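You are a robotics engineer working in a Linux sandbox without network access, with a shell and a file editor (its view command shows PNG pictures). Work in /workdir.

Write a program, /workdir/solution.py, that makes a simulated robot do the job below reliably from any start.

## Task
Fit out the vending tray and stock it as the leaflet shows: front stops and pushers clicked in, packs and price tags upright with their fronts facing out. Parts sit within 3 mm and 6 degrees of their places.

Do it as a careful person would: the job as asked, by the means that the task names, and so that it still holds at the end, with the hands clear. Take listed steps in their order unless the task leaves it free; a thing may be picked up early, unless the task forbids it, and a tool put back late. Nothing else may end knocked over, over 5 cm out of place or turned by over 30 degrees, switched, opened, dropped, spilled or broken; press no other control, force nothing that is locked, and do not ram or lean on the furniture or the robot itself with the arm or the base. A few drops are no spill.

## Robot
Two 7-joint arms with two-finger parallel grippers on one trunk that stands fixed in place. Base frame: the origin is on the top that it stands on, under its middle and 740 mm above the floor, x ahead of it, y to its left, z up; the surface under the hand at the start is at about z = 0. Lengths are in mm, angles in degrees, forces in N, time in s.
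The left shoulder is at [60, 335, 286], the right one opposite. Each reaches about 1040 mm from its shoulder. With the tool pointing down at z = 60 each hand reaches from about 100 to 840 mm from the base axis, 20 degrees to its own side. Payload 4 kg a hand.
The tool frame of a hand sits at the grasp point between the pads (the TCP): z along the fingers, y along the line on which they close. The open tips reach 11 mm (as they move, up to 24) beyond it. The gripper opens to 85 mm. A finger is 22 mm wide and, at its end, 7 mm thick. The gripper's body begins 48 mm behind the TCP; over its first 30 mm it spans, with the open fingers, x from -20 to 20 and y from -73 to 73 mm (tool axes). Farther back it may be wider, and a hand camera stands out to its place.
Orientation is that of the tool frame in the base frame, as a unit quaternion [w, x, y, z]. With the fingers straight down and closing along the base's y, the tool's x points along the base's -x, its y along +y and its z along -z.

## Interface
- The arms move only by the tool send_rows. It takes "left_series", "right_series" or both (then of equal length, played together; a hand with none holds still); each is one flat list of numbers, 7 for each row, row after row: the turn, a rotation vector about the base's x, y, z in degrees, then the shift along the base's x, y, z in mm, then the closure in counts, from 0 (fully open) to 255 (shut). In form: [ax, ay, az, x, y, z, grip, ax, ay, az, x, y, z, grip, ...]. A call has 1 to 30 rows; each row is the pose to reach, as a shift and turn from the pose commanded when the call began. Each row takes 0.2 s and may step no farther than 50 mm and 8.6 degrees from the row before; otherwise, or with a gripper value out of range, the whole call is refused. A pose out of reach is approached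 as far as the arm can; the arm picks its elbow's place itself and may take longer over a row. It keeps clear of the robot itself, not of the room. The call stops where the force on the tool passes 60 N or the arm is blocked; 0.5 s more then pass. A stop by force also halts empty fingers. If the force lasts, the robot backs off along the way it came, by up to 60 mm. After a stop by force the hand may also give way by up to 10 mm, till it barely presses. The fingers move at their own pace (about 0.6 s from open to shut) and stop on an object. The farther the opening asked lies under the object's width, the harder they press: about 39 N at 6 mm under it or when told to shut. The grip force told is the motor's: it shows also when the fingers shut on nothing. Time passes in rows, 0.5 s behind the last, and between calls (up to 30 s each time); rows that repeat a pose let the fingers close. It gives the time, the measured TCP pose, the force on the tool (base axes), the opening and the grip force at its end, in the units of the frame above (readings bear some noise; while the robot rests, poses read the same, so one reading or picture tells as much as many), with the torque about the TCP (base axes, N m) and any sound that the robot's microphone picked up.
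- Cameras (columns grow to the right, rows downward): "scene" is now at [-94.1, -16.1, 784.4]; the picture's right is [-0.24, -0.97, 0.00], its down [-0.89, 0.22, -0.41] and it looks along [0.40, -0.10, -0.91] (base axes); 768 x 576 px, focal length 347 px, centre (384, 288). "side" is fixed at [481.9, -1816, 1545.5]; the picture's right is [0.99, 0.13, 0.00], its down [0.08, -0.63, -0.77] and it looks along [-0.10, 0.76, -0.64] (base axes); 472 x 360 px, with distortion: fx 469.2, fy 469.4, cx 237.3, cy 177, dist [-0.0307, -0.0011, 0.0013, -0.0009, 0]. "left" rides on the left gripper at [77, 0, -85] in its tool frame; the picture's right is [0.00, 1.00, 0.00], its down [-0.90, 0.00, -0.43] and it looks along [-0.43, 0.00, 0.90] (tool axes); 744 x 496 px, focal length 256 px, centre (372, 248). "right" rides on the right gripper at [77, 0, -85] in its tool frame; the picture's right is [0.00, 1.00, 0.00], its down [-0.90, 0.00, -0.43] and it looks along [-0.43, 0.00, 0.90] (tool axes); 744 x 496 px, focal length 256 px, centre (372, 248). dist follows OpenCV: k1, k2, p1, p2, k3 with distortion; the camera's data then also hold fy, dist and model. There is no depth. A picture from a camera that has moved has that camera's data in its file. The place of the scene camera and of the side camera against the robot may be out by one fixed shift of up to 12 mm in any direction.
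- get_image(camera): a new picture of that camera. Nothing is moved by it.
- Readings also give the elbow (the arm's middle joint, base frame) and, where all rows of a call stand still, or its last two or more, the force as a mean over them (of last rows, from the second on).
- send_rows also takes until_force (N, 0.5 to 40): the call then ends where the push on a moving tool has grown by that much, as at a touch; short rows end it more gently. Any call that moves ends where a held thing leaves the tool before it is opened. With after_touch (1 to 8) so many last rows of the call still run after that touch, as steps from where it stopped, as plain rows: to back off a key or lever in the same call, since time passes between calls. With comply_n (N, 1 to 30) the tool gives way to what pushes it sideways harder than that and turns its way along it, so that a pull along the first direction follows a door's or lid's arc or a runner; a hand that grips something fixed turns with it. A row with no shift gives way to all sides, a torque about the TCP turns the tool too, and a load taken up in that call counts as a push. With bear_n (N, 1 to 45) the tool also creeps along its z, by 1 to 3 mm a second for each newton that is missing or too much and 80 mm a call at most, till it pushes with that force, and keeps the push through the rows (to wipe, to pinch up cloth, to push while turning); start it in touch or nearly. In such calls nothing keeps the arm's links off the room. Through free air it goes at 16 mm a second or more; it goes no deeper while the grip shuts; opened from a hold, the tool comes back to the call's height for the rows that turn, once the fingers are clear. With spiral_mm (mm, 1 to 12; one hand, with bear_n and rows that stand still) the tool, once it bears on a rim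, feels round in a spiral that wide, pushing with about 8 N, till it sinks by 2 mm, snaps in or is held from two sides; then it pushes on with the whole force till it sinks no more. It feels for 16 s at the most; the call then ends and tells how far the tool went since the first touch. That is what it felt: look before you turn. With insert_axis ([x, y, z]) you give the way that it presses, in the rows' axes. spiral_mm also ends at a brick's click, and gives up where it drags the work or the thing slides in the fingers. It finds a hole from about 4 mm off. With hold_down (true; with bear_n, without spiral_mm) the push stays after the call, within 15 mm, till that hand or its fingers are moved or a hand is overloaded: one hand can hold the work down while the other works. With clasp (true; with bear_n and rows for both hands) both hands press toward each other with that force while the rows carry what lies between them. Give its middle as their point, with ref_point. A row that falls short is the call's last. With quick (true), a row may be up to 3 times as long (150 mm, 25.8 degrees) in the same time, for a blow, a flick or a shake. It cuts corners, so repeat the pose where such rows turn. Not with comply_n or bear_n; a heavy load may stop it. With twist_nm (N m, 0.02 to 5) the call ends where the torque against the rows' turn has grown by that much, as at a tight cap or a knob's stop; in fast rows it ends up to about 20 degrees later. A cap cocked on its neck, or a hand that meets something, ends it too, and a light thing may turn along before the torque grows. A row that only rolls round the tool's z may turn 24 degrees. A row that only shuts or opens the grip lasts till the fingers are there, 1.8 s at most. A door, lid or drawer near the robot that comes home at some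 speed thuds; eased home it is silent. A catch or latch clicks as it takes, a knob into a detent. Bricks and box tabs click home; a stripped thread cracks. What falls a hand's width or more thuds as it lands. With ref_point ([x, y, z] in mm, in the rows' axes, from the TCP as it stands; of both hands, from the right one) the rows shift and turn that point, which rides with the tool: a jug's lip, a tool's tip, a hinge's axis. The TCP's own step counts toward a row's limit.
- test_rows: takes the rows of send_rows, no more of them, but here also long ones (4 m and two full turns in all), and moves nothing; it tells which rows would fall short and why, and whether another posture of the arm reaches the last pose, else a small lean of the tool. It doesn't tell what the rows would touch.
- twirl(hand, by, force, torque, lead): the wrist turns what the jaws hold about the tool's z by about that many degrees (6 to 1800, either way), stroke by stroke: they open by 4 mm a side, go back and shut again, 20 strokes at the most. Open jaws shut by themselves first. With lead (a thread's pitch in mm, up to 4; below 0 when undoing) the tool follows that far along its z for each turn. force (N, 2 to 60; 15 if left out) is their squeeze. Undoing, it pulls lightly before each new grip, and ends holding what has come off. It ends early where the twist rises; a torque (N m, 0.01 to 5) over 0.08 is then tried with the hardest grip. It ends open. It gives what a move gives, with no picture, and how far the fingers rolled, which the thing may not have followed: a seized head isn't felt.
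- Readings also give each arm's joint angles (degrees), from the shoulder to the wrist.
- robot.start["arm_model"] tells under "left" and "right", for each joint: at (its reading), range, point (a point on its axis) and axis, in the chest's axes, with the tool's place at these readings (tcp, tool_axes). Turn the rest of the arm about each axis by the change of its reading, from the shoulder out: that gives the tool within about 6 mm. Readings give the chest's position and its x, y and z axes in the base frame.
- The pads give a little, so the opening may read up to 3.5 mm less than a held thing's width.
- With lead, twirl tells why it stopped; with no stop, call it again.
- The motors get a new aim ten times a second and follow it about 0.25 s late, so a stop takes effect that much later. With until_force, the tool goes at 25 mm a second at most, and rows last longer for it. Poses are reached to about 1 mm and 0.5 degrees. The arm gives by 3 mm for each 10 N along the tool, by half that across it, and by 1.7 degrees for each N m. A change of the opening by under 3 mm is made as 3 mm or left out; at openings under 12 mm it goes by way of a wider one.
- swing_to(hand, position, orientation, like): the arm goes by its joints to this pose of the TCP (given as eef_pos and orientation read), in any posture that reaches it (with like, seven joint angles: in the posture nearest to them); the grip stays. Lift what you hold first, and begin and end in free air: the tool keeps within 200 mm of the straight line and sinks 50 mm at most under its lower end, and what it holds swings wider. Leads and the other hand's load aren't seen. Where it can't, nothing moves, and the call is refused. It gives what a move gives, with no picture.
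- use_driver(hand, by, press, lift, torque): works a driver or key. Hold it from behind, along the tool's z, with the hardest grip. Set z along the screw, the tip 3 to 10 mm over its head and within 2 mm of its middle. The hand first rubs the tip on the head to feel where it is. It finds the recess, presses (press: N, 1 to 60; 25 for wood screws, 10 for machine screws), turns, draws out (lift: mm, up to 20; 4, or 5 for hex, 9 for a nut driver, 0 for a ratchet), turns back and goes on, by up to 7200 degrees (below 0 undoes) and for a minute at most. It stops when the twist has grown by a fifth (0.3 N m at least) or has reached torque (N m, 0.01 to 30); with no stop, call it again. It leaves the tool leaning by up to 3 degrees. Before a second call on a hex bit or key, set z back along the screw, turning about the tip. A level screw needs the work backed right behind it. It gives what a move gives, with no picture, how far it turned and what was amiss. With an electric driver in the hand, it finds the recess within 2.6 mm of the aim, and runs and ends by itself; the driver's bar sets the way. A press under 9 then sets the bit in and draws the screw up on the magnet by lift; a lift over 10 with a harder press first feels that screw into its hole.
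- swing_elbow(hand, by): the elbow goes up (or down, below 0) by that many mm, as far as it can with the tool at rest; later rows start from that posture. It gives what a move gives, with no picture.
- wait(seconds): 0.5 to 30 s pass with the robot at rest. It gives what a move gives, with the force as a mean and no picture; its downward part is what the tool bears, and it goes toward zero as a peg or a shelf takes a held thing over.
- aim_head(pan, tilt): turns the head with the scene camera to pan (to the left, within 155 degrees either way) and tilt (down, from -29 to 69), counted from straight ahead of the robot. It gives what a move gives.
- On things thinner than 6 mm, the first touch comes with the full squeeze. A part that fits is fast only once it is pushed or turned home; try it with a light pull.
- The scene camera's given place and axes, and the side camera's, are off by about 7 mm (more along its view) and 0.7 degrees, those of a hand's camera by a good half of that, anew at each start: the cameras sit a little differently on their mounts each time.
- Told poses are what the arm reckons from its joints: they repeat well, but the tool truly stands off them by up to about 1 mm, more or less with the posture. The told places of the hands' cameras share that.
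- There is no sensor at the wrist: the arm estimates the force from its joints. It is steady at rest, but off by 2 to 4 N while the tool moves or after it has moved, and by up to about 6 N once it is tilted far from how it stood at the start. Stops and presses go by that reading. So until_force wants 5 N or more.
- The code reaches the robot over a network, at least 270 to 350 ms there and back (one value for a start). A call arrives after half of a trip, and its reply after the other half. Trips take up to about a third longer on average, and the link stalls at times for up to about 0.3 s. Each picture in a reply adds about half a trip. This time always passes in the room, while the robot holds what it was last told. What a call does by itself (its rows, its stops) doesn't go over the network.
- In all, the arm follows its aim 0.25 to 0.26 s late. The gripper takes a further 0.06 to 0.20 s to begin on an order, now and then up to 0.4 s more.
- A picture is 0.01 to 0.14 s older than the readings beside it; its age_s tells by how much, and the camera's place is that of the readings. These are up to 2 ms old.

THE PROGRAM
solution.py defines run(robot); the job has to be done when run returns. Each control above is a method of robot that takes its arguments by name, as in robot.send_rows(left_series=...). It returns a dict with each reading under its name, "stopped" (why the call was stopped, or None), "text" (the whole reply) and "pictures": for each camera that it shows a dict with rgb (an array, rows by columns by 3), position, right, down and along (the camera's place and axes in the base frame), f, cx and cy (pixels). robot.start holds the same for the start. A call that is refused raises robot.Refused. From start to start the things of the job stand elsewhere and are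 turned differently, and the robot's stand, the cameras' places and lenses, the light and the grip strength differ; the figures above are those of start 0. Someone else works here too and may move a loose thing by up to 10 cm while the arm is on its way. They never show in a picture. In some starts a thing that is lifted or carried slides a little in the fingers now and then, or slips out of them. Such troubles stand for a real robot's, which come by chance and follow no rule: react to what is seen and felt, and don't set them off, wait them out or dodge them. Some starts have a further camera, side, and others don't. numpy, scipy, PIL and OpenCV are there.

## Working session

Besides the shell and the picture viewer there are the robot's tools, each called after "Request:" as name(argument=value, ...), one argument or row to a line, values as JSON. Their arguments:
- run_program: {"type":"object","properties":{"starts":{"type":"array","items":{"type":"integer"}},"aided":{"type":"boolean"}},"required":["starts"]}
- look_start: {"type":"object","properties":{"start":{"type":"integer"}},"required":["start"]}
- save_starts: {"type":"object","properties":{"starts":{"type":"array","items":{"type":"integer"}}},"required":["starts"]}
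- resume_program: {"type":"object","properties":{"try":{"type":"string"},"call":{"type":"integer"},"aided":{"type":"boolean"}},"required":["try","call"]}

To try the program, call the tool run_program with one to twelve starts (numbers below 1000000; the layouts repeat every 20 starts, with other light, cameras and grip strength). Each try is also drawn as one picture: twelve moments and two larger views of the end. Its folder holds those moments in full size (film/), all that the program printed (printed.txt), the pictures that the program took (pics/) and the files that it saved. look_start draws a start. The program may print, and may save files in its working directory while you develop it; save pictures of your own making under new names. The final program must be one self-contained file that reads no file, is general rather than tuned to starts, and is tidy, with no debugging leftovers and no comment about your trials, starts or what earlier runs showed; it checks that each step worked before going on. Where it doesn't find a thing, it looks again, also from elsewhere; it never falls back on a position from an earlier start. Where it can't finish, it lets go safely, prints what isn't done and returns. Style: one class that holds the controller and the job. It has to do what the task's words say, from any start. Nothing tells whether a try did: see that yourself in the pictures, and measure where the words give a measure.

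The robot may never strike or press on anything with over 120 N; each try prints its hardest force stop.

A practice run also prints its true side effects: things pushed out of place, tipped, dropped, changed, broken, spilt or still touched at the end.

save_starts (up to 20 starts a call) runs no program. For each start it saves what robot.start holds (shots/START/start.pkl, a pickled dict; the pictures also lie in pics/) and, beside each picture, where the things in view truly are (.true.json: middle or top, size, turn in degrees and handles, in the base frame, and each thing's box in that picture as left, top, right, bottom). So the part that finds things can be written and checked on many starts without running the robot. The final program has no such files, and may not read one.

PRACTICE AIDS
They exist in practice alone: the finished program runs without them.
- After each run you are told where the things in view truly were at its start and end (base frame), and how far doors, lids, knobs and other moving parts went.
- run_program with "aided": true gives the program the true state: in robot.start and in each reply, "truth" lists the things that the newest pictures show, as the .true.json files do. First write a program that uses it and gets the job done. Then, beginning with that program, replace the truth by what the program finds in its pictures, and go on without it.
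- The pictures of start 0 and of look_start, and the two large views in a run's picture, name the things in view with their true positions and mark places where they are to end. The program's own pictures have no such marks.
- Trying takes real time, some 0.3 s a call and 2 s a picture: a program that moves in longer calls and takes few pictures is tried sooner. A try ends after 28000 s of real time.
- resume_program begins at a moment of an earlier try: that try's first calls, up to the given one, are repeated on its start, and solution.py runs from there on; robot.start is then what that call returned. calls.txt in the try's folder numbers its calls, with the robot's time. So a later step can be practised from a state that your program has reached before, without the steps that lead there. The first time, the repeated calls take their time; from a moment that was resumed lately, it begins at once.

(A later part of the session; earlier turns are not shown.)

Request:
run_program(
  starts=[0,1,2,4,5,6,10,13],
  aided=true,
)

```text
start 0: the program ran to its end; ended at 1208 s after 523 calls; force stops 0; side effects: none; picture: runs/011_start0/film.png
truly, at the start (base frame, mm): lane divider middle [342.0, 252.0, 2.0], turned 88.0 degrees; lane divider middle [348.0, 177.0, 24.0], turned -90.0 degrees; lane divider middle [348.0, 143.0, 24.0], turned -90.0 degrees; lane divider middle [360.0, 73.0, 6.0], turned 128.0 degrees; price tag middle [413.0, -175.0, 20.0], turned -90.0 degrees; small battery pack middle [164.0, -353.0, 37.0], turned -111.0 degrees; small battery pack middle [138.0, -277.0, 37.0], turned -56.0 degrees; price tag middle [413.0, -25.0, 20.0], turned -90.0 degrees; wall charger pack middle [435.0, -387.0, 53.0], turned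 -58.0 degrees; price tag middle [413.0, -100.0, 20.0], turned -90.0 degrees; data cable pack middle [424.0, -280.0, 37.0], turned -96.0 degrees; data cable pack middle [310.0, -362.0, 37.0], turned -131.0 degrees; front stop middle [162.0, 125.0, 3.0], turned 72.0 degrees; lane pusher middle [278.0, 308.0, 25.0], turned -86.0 degrees; front stop middle [207.0, 211.0, 15.0], turned -65.0 degrees; lane pusher middle [395.0, 295.0, 25.0], turned -119.0 degrees
truly, at the end (base frame, mm): lane divider middle [277.0, 0.0, 32.0], turned 90.0 degrees; lane divider middle [277.0, -140.0, 32.0], turned -90.0 degrees; lane divider middle [278.0, -200.0, 32.0], turned -90.0 degrees; lane divider middle [278.0, -59.0, 32.0], turned -90.0 degrees; price tag middle [185.0, -31.0, 28.0], turned -90.0 degrees; small battery pack middle [234.0, -30.0, 49.0], turned -90.0 degrees; small battery pack middle [259.0, -29.0, 49.0], turned -90.0 degrees; price tag middle [185.0, -100.0, 28.0], turned -90.0 degrees; wall charger pack middle [250.0, -100.0, 65.0], turned -90.0 degrees; price tag middle [185.0, -170.0, 28.0], turned -90.0 degrees; data cable pack middle [264.0, -170.0, 49.0], turned -90.0 degrees; data cable pack middle [236.0, -169.0, 49.0], turned -90.0 degrees; front stop middle [214.0, -170.0, 27.0], turned -90.0 degrees; lane pusher middle [291.0, -30.0, 37.0], turned -90.0 degrees; front stop middle [213.0, -30.0, 27.0], turned -90.0 degrees; lane pusher middle [291.0, -100.0, 37.0], turned -90.0 degrees
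Survey: the right hand fell short of its pose
white divider at x -8, y 100: the right hand fell short of its pose
white divider at x -8, y 100: the divider cannot be grasped where it is
white divider at x -8, y 100: the right hand fell short of its pose
white divider at x -8, y 100: the divider does not stay in one place
blue front stop at x -72, y -70: the right hand fell short of its pose
purple small pack at x -49, y 70: no clear way for the left hand
The tray is fitted out and stocked.
cpu 135 clock 1207.8

start 1: the program ran to its end; ended at 851 s after 391 calls; force stops 0; side effects: none; picture: runs/011_start1/film.png
truly, at the start (base frame, mm): lane divider middle [395.0, 319.0, 24.0], turned -80.0 degrees; lane divider middle [398.0, 277.0, 24.0], turned -90.0 degrees; lane divider middle [397.0, 243.0, 24.0], turned -90.0 degrees; lane divider middle [408.0, 181.0, 20.0], turned -97.0 degrees; price tag middle [463.0, -75.0, 20.0], turned -90.0 degrees; small battery pack middle [286.0, -227.0, 37.0], turned 103.0 degrees; small battery pack middle [181.0, -234.0, 37.0], turned -127.0 degrees; price tag middle [463.0, 75.0, 20.0], turned -90.0 degrees; wall charger pack middle [503.0, -381.0, 53.0], turned 72.0 degrees; price tag middle [463.0, 0.0, 20.0], turned -90.0 degrees; data cable pack middle [375.0, -210.0, 37.0], turned -121.0 degrees; data cable pack middle [438.0, -198.0, 37.0], turned -66.0 degrees; front stop middle [155.0, 184.0, 15.0], turned -62.0 degrees; lane pusher middle [372.0, 377.0, 25.0], turned -64.0 degrees; front stop middle [282.0, 230.0, 15.0], turned -101.0 degrees; lane pusher middle [526.0, 346.0, 25.0], turned -118.0 degrees
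truly, at the end (base frame, mm): lane divider middle [327.0, -100.0, 32.0], turned -90.0 degrees; lane divider middle [327.0, 100.0, 32.0], turned 90.0 degrees; lane divider middle [328.0, 39.0, 32.0], turned -90.0 degrees; lane divider middle [327.0, -40.0, 32.0], turned 90.0 degrees; price tag middle [235.0, 70.0, 28.0], turned -90.0 degrees; small battery pack middle [314.0, 70.0, 49.0], turned -90.0 degrees; small battery pack middle [287.0, 69.0, 49.0], turned -90.0 degrees; price tag middle [235.0, -1.0, 28.0], turned -90.0 degrees; wall charger pack middle [301.0, 1.0, 65.0], turned -90.0 degrees; price tag middle [235.0, -70.0, 28.0], turned -90.0 degrees; data cable pack middle [315.0, -70.0, 49.0], turned -90.0 degrees; data cable pack middle [286.0, -71.0, 49.0], turned -90.0 degrees; front stop middle [263.0, 70.0, 27.0], turned -90.0 degrees; lane pusher middle [341.0, 0.0, 37.0], turned -90.0 degrees; front stop middle [264.0, 0.0, 27.0], turned -90.0 degrees; lane pusher middle [341.0, 70.0, 37.0], turned -90.0 degrees
teal small pack at x -22, y -70: the fingers closed to 49.6 mm on a small pack 50 mm wide
The tray is fitted out and stocked.
cpu 118 clock 851.2

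start 2: the program ran to its end; ended at 143 s after 69 calls; force stops 0; side effects: none; picture: runs/011_start2/film.png
truly, at the start (base frame, mm): lane divider middle [398.0, 211.0, 24.0], turned -90.0 degrees; lane divider middle [398.0, 177.0, 24.0], turned -90.0 degrees; lane divider middle [398.0, 143.0, 24.0], turned -90.0 degrees; lane divider middle [412.0, 69.0, 5.0], turned -90.0 degrees; price tag middle [463.0, -175.0, 20.0], turned -90.0 degrees; small battery pack middle [156.0, -217.0, 37.0], turned -53.0 degrees; small battery pack middle [197.0, -388.0, 37.0], turned -52.0 degrees; price tag middle [463.0, -25.0, 20.0], turned -90.0 degrees; wall charger pack middle [403.0, -480.0, 53.0], turned -79.0 degrees; price tag middle [463.0, -100.0, 20.0], turned -90.0 degrees; data cable pack middle [471.0, -294.0, 37.0], turned -149.0 degrees; data cable pack middle [390.0, -391.0, 37.0], turned 126.0 degrees; front stop middle [165.0, -2.0, 3.0], turned 11.0 degrees; lane pusher middle [344.0, 324.0, 25.0], turned -115.0 degrees; front stop middle [159.0, 74.0, 15.0], turned -78.0 degrees; lane pusher middle [500.0, 252.0, 25.0], turned -108.0 degrees
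truly, at the end (base frame, mm): lane divider middle [398.0, 211.0, 24.0], turned -90.0 degrees; lane divider middle [398.0, 177.0, 24.0], turned -90.0 degrees; lane divider middle [398.0, 143.0, 24.0], turned -90.0 degrees; lane divider middle [412.0, 69.0, 5.0], turned -90.0 degrees; price tag middle [463.0, -175.0, 20.0], turned -90.0 degrees; small battery pack middle [156.0, -217.0, 37.0], turned -53.0 degrees; small battery pack middle [197.0, -388.0, 37.0], turned -52.0 degrees; price tag middle [463.0, -25.0, 20.0], turned -90.0 degrees; wall charger pack middle [403.0, -480.0, 53.0], turned -79.0 degrees; price tag middle [463.0, -100.0, 20.0], turned -90.0 degrees; data cable pack middle [471.0, -294.0, 37.0], turned -149.0 degrees; data cable pack middle [390.0, -391.0, 37.0], turned 126.0 degrees; front stop middle [165.0, -2.0, 3.0], turned 11.0 degrees; lane pusher middle [344.0, 324.0, 25.0], turned -115.0 degrees; front stop middle [159.0, 74.0, 15.0], turned -78.0 degrees; lane pusher middle [500.0, 252.0, 25.0], turned -108.0 degrees
Survey: the right hand fell short of its pose
Survey: the left hand fell short of its pose
Survey: the left hand fell short of its pose
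Not done: white divider at x -8, y -100; white divider at x -8, y -40; white divider at x -8, y 40; white divider at x -8, y 100; blue front stop at x -72, y 70; blue front stop at x -72, y 0; blue front stop at x -72, y -70; orange pusher at x 6, y 70; orange pusher at x 6, y 0; orange pusher at x 6, y -70; purple price tag at x -100, y 70; red price tag at x -100, y 0; teal price tag at x -100, y -70; purple small pack at x -22, y 70; purple small pack at x -49, y 70; teal small pack at x -22, y -70; teal small pack at x -49, y -70; red large pack at x -36, y 0
cpu 8 clock 142.6

start 4: the program ran to its end; ended at 775 s after 341 calls; force stops 0; side effects: none; picture: runs/011_start4/film.png
truly, at the start (base frame, mm): lane divider middle [357.0, 346.0, 20.0], turned -95.0 degrees; lane divider middle [342.0, 277.0, 24.0], turned -90.0 degrees; lane divider middle [348.0, 243.0, 24.0], turned -90.0 degrees; lane divider middle [348.0, 209.0, 24.0], turned -90.0 degrees; price tag middle [413.0, -75.0, 20.0], turned -90.0 degrees; small battery pack middle [162.0, -224.0, 37.0], turned -94.0 degrees; small battery pack middle [237.0, -289.0, 37.0], turned -79.0 degrees; price tag middle [413.0, 75.0, 20.0], turned -90.0 degrees; wall charger pack middle [332.0, -396.0, 53.0], turned -78.0 degrees; price tag middle [413.0, 0.0, 20.0], turned -90.0 degrees; data cable pack middle [404.0, -190.0, 37.0], turned -77.0 degrees; data cable pack middle [411.0, -273.0, 37.0], turned -126.0 degrees; front stop middle [208.0, 211.0, 3.0], turned -87.0 degrees; lane pusher middle [296.0, 432.0, 25.0], turned -103.0 degrees; front stop middle [177.0, 332.0, 3.0], turned -121.0 degrees; lane pusher middle [512.0, 299.0, 25.0], turned -105.0 degrees
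truly, at the end (base frame, mm): lane divider middle [277.0, 100.0, 32.0], turned -90.0 degrees; lane divider middle [277.0, 40.0, 32.0], turned 90.0 degrees; lane divider middle [277.0, -40.0, 32.0], turned 90.0 degrees; lane divider middle [278.0, -100.0, 32.0], turned 90.0 degrees; price tag middle [413.0, -75.0, 20.0], turned -90.0 degrees; small battery pack middle [162.0, -224.0, 37.0], turned -94.0 degrees; small battery pack middle [237.0, -289.0, 37.0], turned -79.0 degrees; price tag middle [413.0, 75.0, 20.0], turned -90.0 degrees; wall charger pack middle [332.0, -396.0, 53.0], turned -78.0 degrees; price tag middle [413.0, 0.0, 20.0], turned -90.0 degrees; data cable pack middle [404.0, -190.0, 37.0], turned -77.0 degrees; data cable pack middle [411.0, -273.0, 37.0], turned -126.0 degrees; front stop middle [520.0, -320.0, 3.0], turned 30.0 degrees; lane pusher middle [296.0, 432.0, 25.0], turned -103.0 degrees; front stop middle [177.0, 332.0, 3.0], turned -121.0 degrees; lane pusher middle [512.0, 299.0, 25.0], turned -105.0 degrees
Survey: the left hand fell short of its pose
white divider at x -8, y -40: the divider does not go into its place
white divider at x -8, y -40: the divider does not go into its place
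white divider at x -8, y -40: the divider does not go into its place
white divider at x -8, y -40: the divider does not go into its place
white divider at x -8, y -40: the divider left the hand
blue front stop at x -72, y 0: the right hand fell short of its pose
blue front stop at x -72, y 0: it found no way there; nothing moved
blue front stop at x -72, y 0: the right hand fell short of its pose
blue front stop at x -72, y 0: it found no way there; nothing moved
blue front stop at x -72, y 0: the right hand fell short of its pose
blue front stop at x -72, y 0: it found no way there; nothing moved
blue front stop at x -72, y 0: the right hand fell short of its pose
blue front stop at x -72, y 0: it found no way there; nothing moved
Withdrawing: the right hand fell short of its pose
Not done: blue front stop at x -72, y 0; blue front stop at x -72, y -70; orange pusher at x 6, y 70; orange pusher at x 6, y 0; orange pusher at x 6, y -70; purple price tag at x -100, y 70; red price tag at x -100, y 0; teal price tag at x -100, y -70; purple small pack at x -22, y 70; purple small pack at x -49, y 70; teal small pack at x -22, y -70; teal small pack at x -49, y -70; red large pack at x -36, y 0
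cpu 107 clock 775.0

start 5: the program ran to its end; ended at 117 s after 56 calls; force stops 0; side effects: none; picture: runs/011_start5/film.png
truly, at the start (base frame, mm): lane divider middle [422.0, 299.0, 20.0], turned -88.0 degrees; lane divider middle [398.0, 227.0, 24.0], turned -90.0 degrees; lane divider middle [398.0, 193.0, 24.0], turned -90.0 degrees; lane divider middle [384.0, 127.0, 20.0], turned -93.0 degrees; price tag middle [463.0, -125.0, 20.0], turned -90.0 degrees; small battery pack middle [150.0, -241.0, 37.0], turned 155.0 degrees; small battery pack middle [241.0, -318.0, 37.0], turned -27.0 degrees; price tag middle [463.0, 25.0, 20.0], turned -90.0 degrees; wall charger pack middle [434.0, -444.0, 53.0], turned -112.0 degrees; price tag middle [463.0, -50.0, 20.0], turned -90.0 degrees; data cable pack middle [302.0, -294.0, 37.0], turned 99.0 degrees; data cable pack middle [424.0, -342.0, 37.0], turned -108.0 degrees; front stop middle [120.0, 105.0, 3.0], turned -173.0 degrees; lane pusher middle [369.0, 377.0, 25.0], turned -104.0 degrees; front stop middle [192.0, 205.0, 15.0], turned -121.0 degrees; lane pusher middle [455.0, 352.0, 25.0], turned -105.0 degrees
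truly, at the end (base frame, mm): lane divider middle [422.0, 299.0, 20.0], turned -88.0 degrees; lane divider middle [398.0, 227.0, 24.0], turned -90.0 degrees; lane divider middle [398.0, 193.0, 24.0], turned -90.0 degrees; lane divider middle [384.0, 127.0, 20.0], turned -93.0 degrees; price tag middle [463.0, -125.0, 20.0], turned -90.0 degrees; small battery pack middle [150.0, -241.0, 37.0], turned 155.0 degrees; small battery pack middle [241.0, -318.0, 37.0], turned -27.0 degrees; price tag middle [463.0, 25.0, 20.0], turned -90.0 degrees; wall charger pack middle [434.0, -444.0, 53.0], turned -112.0 degrees; price tag middle [463.0, -50.0, 20.0], turned -90.0 degrees; data cable pack middle [302.0, -294.0, 37.0], turned 99.0 degrees; data cable pack middle [424.0, -342.0, 37.0], turned -108.0 degrees; front stop middle [120.0, 105.0, 3.0], turned -173.0 degrees; lane pusher middle [369.0, 377.0, 25.0], turned -104.0 degrees; front stop middle [192.0, 205.0, 15.0], turned -121.0 degrees; lane pusher middle [455.0, 352.0, 25.0], turned -105.0 degrees
Survey: the left hand fell short of its pose
Survey: the left hand fell short of its pose
Survey: the left hand fell short of its pose
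Not done: white divider at x -8, y -100; white divider at x -8, y -40; white divider at x -8, y 40; white divider at x -8, y 100; blue front stop at x -72, y 70; blue front stop at x -72, y 0; blue front stop at x -72, y -70; orange pusher at x 6, y 70; orange pusher at x 6, y 0; orange pusher at x 6, y -70; purple price tag at x -100, y 70; red price tag at x -100, y 0; teal price tag at x -100, y -70; purple small pack at x -22, y 70; purple small pack at x -49, y 70; teal small pack at x -22, y -70; teal small pack at x -49, y -70; red large pack at x -36, y 0
cpu 8 clock 117.3

start 6: the program ran to its end; ended at 121 s after 56 calls; force stops 0; side effects: none; picture: runs/011_start6/film.png
truly, at the start (base frame, mm): lane divider middle [429.0, 298.0, 20.0], turned -91.0 degrees; lane divider middle [398.0, 227.0, 24.0], turned -90.0 degrees; lane divider middle [398.0, 193.0, 24.0], turned -90.0 degrees; lane divider middle [398.0, 159.0, 24.0], turned -90.0 degrees; price tag middle [463.0, -125.0, 20.0], turned -90.0 degrees; small battery pack middle [146.0, -172.0, 37.0], turned -107.0 degrees; small battery pack middle [254.0, -280.0, 37.0], turned -94.0 degrees; price tag middle [463.0, 25.0, 20.0], turned -90.0 degrees; wall charger pack middle [432.0, -344.0, 53.0], turned -107.0 degrees; price tag middle [463.0, -50.0, 20.0], turned -90.0 degrees; data cable pack middle [428.0, -248.0, 37.0], turned -58.0 degrees; data cable pack middle [298.0, -369.0, 37.0], turned -84.0 degrees; front stop middle [237.0, 144.0, 3.0], turned -156.0 degrees; lane pusher middle [236.0, 317.0, 25.0], turned -82.0 degrees; front stop middle [219.0, 249.0, 15.0], turned -82.0 degrees; lane pusher middle [421.0, 376.0, 25.0], turned -66.0 degrees
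truly, at the end (base frame, mm): lane divider middle [429.0, 298.0, 20.0], turned -91.0 degrees; lane divider middle [398.0, 227.0, 24.0], turned -90.0 degrees; lane divider middle [398.0, 193.0, 24.0], turned -90.0 degrees; lane divider middle [398.0, 159.0, 24.0], turned -90.0 degrees; price tag middle [463.0, -125.0, 20.0], turned -90.0 degrees; small battery pack middle [146.0, -172.0, 37.0], turned -107.0 degrees; small battery pack middle [254.0, -280.0, 37.0], turned -94.0 degrees; price tag middle [463.0, 25.0, 20.0], turned -90.0 degrees; wall charger pack middle [432.0, -344.0, 53.0], turned -107.0 degrees; price tag middle [463.0, -50.0, 20.0], turned -90.0 degrees; data cable pack middle [428.0, -248.0, 37.0], turned -58.0 degrees; data cable pack middle [298.0, -369.0, 37.0], turned -84.0 degrees; front stop middle [237.0, 144.0, 3.0], turned -156.0 degrees; lane pusher middle [236.0, 317.0, 25.0], turned -82.0 degrees; front stop middle [219.0, 249.0, 15.0], turned -82.0 degrees; lane pusher middle [421.0, 376.0, 25.0], turned -66.0 degrees
Survey: the left hand fell short of its pose
Survey: the left hand fell short of its pose
Survey: the left hand fell short of its pose
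Not done: white divider at x -8, y -100; white divider at x -8, y -40; white divider at x -8, y 40; white divider at x -8, y 100; blue front stop at x -72, y 70; blue front stop at x -72, y 0; blue front stop at x -72, y -70; orange pusher at x 6, y 70; orange pusher at x 6, y 0; orange pusher at x 6, y -70; purple price tag at x -100, y 70; red price tag at x -100, y 0; teal price tag at x -100, y -70; purple small pack at x -22, y 70; purple small pack at x -49, y 70; teal small pack at x -22, y -70; teal small pack at x -49, y -70; red large pack at x -36, y 0
cpu 8 clock 120.5

start 10: the program ran to its end; ended at 1369 s after 591 calls; force stops 1, the hardest at 60 N; side effects: none; picture: runs/011_start10/film.png
truly, at the start (base frame, mm): lane divider middle [348.0, 261.0, 24.0], turned -90.0 degrees; lane divider middle [348.0, 227.0, 24.0], turned -90.0 degrees; lane divider middle [348.0, 193.0, 24.0], turned -90.0 degrees; lane divider middle [348.0, 159.0, 24.0], turned -90.0 degrees; price tag middle [413.0, -125.0, 20.0], turned -90.0 degrees; small battery pack middle [108.0, -128.0, 37.0], turned -66.0 degrees; small battery pack middle [173.0, -340.0, 37.0], turned -77.0 degrees; price tag middle [413.0, 25.0, 20.0], turned -90.0 degrees; wall charger pack middle [403.0, -391.0, 53.0], turned -102.0 degrees; price tag middle [413.0, -50.0, 20.0], turned -90.0 degrees; data cable pack middle [276.0, -254.0, 37.0], turned -91.0 degrees; data cable pack middle [386.0, -309.0, 37.0], turned -68.0 degrees; front stop middle [251.0, 121.0, 4.0], turned -39.0 degrees; lane pusher middle [429.0, 345.0, 25.0], turned -79.0 degrees; front stop middle [178.0, 277.0, 15.0], turned -60.0 degrees; lane pusher middle [498.0, 270.0, 25.0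], turned -96.0 degrees
truly, at the end (base frame, mm): lane divider middle [278.0, 50.0, 32.0], turned -90.0 degrees; lane divider middle [277.0, -10.0, 32.0], turned 90.0 degrees; lane divider middle [278.0, -90.0, 32.0], turned 90.0 degrees; lane divider middle [278.0, -150.0, 32.0], turned -90.0 degrees; price tag middle [185.0, 20.0, 28.0], turned -90.0 degrees; small battery pack middle [465.0, 338.0, 37.0], turned 152.0 degrees; small battery pack middle [236.0, 19.0, 49.0], turned -90.0 degrees; price tag middle [185.0, -51.0, 28.0], turned -90.0 degrees; wall charger pack middle [249.0, -50.0, 65.0], turned -91.0 degrees; price tag middle [185.0, -120.0, 28.0], turned -90.0 degrees; data cable pack middle [261.0, -118.0, 49.0], turned -90.0 degrees; data cable pack middle [236.0, -118.0, 49.0], turned -90.0 degrees; front stop middle [213.0, -120.0, 27.0], turned -90.0 degrees; lane pusher middle [291.0, -50.0, 37.0], turned -89.0 degrees; front stop middle [213.0, -50.0, 27.0], turned -90.0 degrees; lane pusher middle [291.0, 20.0, 37.0], turned -90.0 degrees
blue front stop at x -72, y 0: the right hand fell short of its pose
blue front stop at x -72, y -70: the fingers closed to 14.9 mm on a front stop 3 mm wide
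blue front stop at x -72, y -70: the right hand fell short of its pose
purple small pack at x -22, y 70: no clear way for the left hand
purple small pack at x -49, y 70: the small pack does not go into its place
purple small pack at x -49, y 70: the left hand was stopped: stopped in row 8 (left hand): the force on the tool passed its limit at 60 N (the readings are from after the stop); the commanded pose is now the measured one
teal small pack at x -22, y -70: the fingers closed to 49.5 mm on a small pack 50 mm wide
teal small pack at x -49, y -70: the fingers closed to 49.5 mm on a small pack 50 mm wide
teal small pack at x -49, y -70: the small pack does not go into its place
teal small pack at x -49, y -70: the small pack does not go into its place
teal small pack at x -49, y -70: the small pack does not stay in one place
teal small pack at x -49, y -70: the small pack does not stay in one place
purple small pack at x -22, y 70: it is not in its place
teal small pack at x -22, y -70: it is off by 2.8 mm and 0.8 degrees
purple small pack at x -22, y 70: the small pack cannot be grasped where it is
purple small pack at x -22, y 70: the small pack cannot be grasped where it is
purple small pack at x -22, y 70: the small pack cannot be grasped where it is
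purple small pack at x -22, y 70: the small pack cannot be grasped where it is
purple small pack at x -22, y 70: the small pack cannot be grasped where it is
purple small pack at x -22, y 70: the small pack cannot be grasped where it is
purple small pack at x -22, y 70: the small pack cannot be grasped where it is
purple small pack at x -22, y 70: the small pack cannot be grasped where it is
Not done: purple small pack at x -22, y 70; teal small pack at x -22, y -70
cpu 187 clock 1368.4

start 13: the program ran to its end; ended at 1229 s after 564 calls; force stops 0; side effects: none; picture: runs/011_start13/film.png
truly, at the start (base frame, mm): lane divider middle [405.0, 285.0, 20.0], turned -87.0 degrees; lane divider middle [412.0, 261.0, 24.0], turned -90.0 degrees; lane divider middle [398.0, 193.0, 24.0], turned -90.0 degrees; lane divider middle [403.0, 130.0, 20.0], turned -91.0 degrees; price tag middle [463.0, -125.0, 20.0], turned -90.0 degrees; small battery pack middle [215.0, -260.0, 37.0], turned -110.0 degrees; small battery pack middle [248.0, -370.0, 37.0], turned -101.0 degrees; price tag middle [463.0, 25.0, 20.0], turned -90.0 degrees; wall charger pack middle [437.0, -358.0, 53.0], turned -106.0 degrees; price tag middle [463.0, -50.0, 20.0], turned -90.0 degrees; data cable pack middle [438.0, -259.0, 37.0], turned -88.0 degrees; data cable pack middle [312.0, -279.0, 37.0], turned -1.0 degrees; front stop middle [186.0, 102.0, 15.0], turned -93.0 degrees; lane pusher middle [336.0, 337.0, 25.0], turned -86.0 degrees; front stop middle [271.0, 218.0, 15.0], turned -79.0 degrees; lane pusher middle [384.0, 374.0, 25.0], turned -72.0 degrees
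truly, at the end (base frame, mm): lane divider middle [328.0, 50.0, 32.0], turned -90.0 degrees; lane divider middle [327.0, -10.0, 32.0], turned -90.0 degrees; lane divider middle [327.0, -150.0, 32.0], turned -90.0 degrees; lane divider middle [328.0, -90.0, 32.0], turned 90.0 degrees; price tag middle [236.0, 20.0, 28.0], turned -90.0 degrees; small battery pack middle [314.0, 20.0, 49.0], turned -90.0 degrees; small battery pack middle [287.0, 21.0, 49.0], turned -90.0 degrees; price tag middle [235.0, -50.0, 28.0], turned -90.0 degrees; wall charger pack middle [300.0, -50.0, 65.0], turned -90.0 degrees; price tag middle [235.0, -120.0, 28.0], turned -90.0 degrees; data cable pack middle [286.0, -120.0, 49.0], turned -89.0 degrees; data cable pack middle [559.0, -280.0, 37.0], turned 150.0 degrees; front stop middle [264.0, 20.0, 27.0], turned -90.0 degrees; lane pusher middle [341.0, -50.0, 37.0], turned -90.0 degrees; front stop middle [264.0, -50.0, 27.0], turned -90.0 degrees; front stop middle [263.0, -120.0, 27.0], turned -90.0 degrees
teal small pack at x -22, y -70: the fingers closed to 49.5 mm on a small pack 50 mm wide
teal small pack at x -49, y -70: the small pack does not go into its place
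teal small pack at x -49, y -70: the small pack does not go into its place
teal small pack at x -22, y -70: it is not in its place
teal small pack at x -22, y -70: the fingers closed to 49.5 mm on a small pack 50 mm wide
teal small pack at x -22, y -70: the small pack cannot be grasped where it is
teal small pack at x -22, y -70: the small pack cannot be grasped where it is
teal small pack at x -22, y -70: the small pack cannot be grasped where it is
teal small pack at x -22, y -70: the small pack cannot be grasped where it is
teal small pack at x -22, y -70: the small pack cannot be grasped where it is
teal small pack at x -22, y -70: the small pack cannot be grasped where it is
teal small pack at x -22, y -70: the small pack cannot be grasped where it is
Not done: teal small pack at x -22, y -70
cpu 175 clock 1228.8
```

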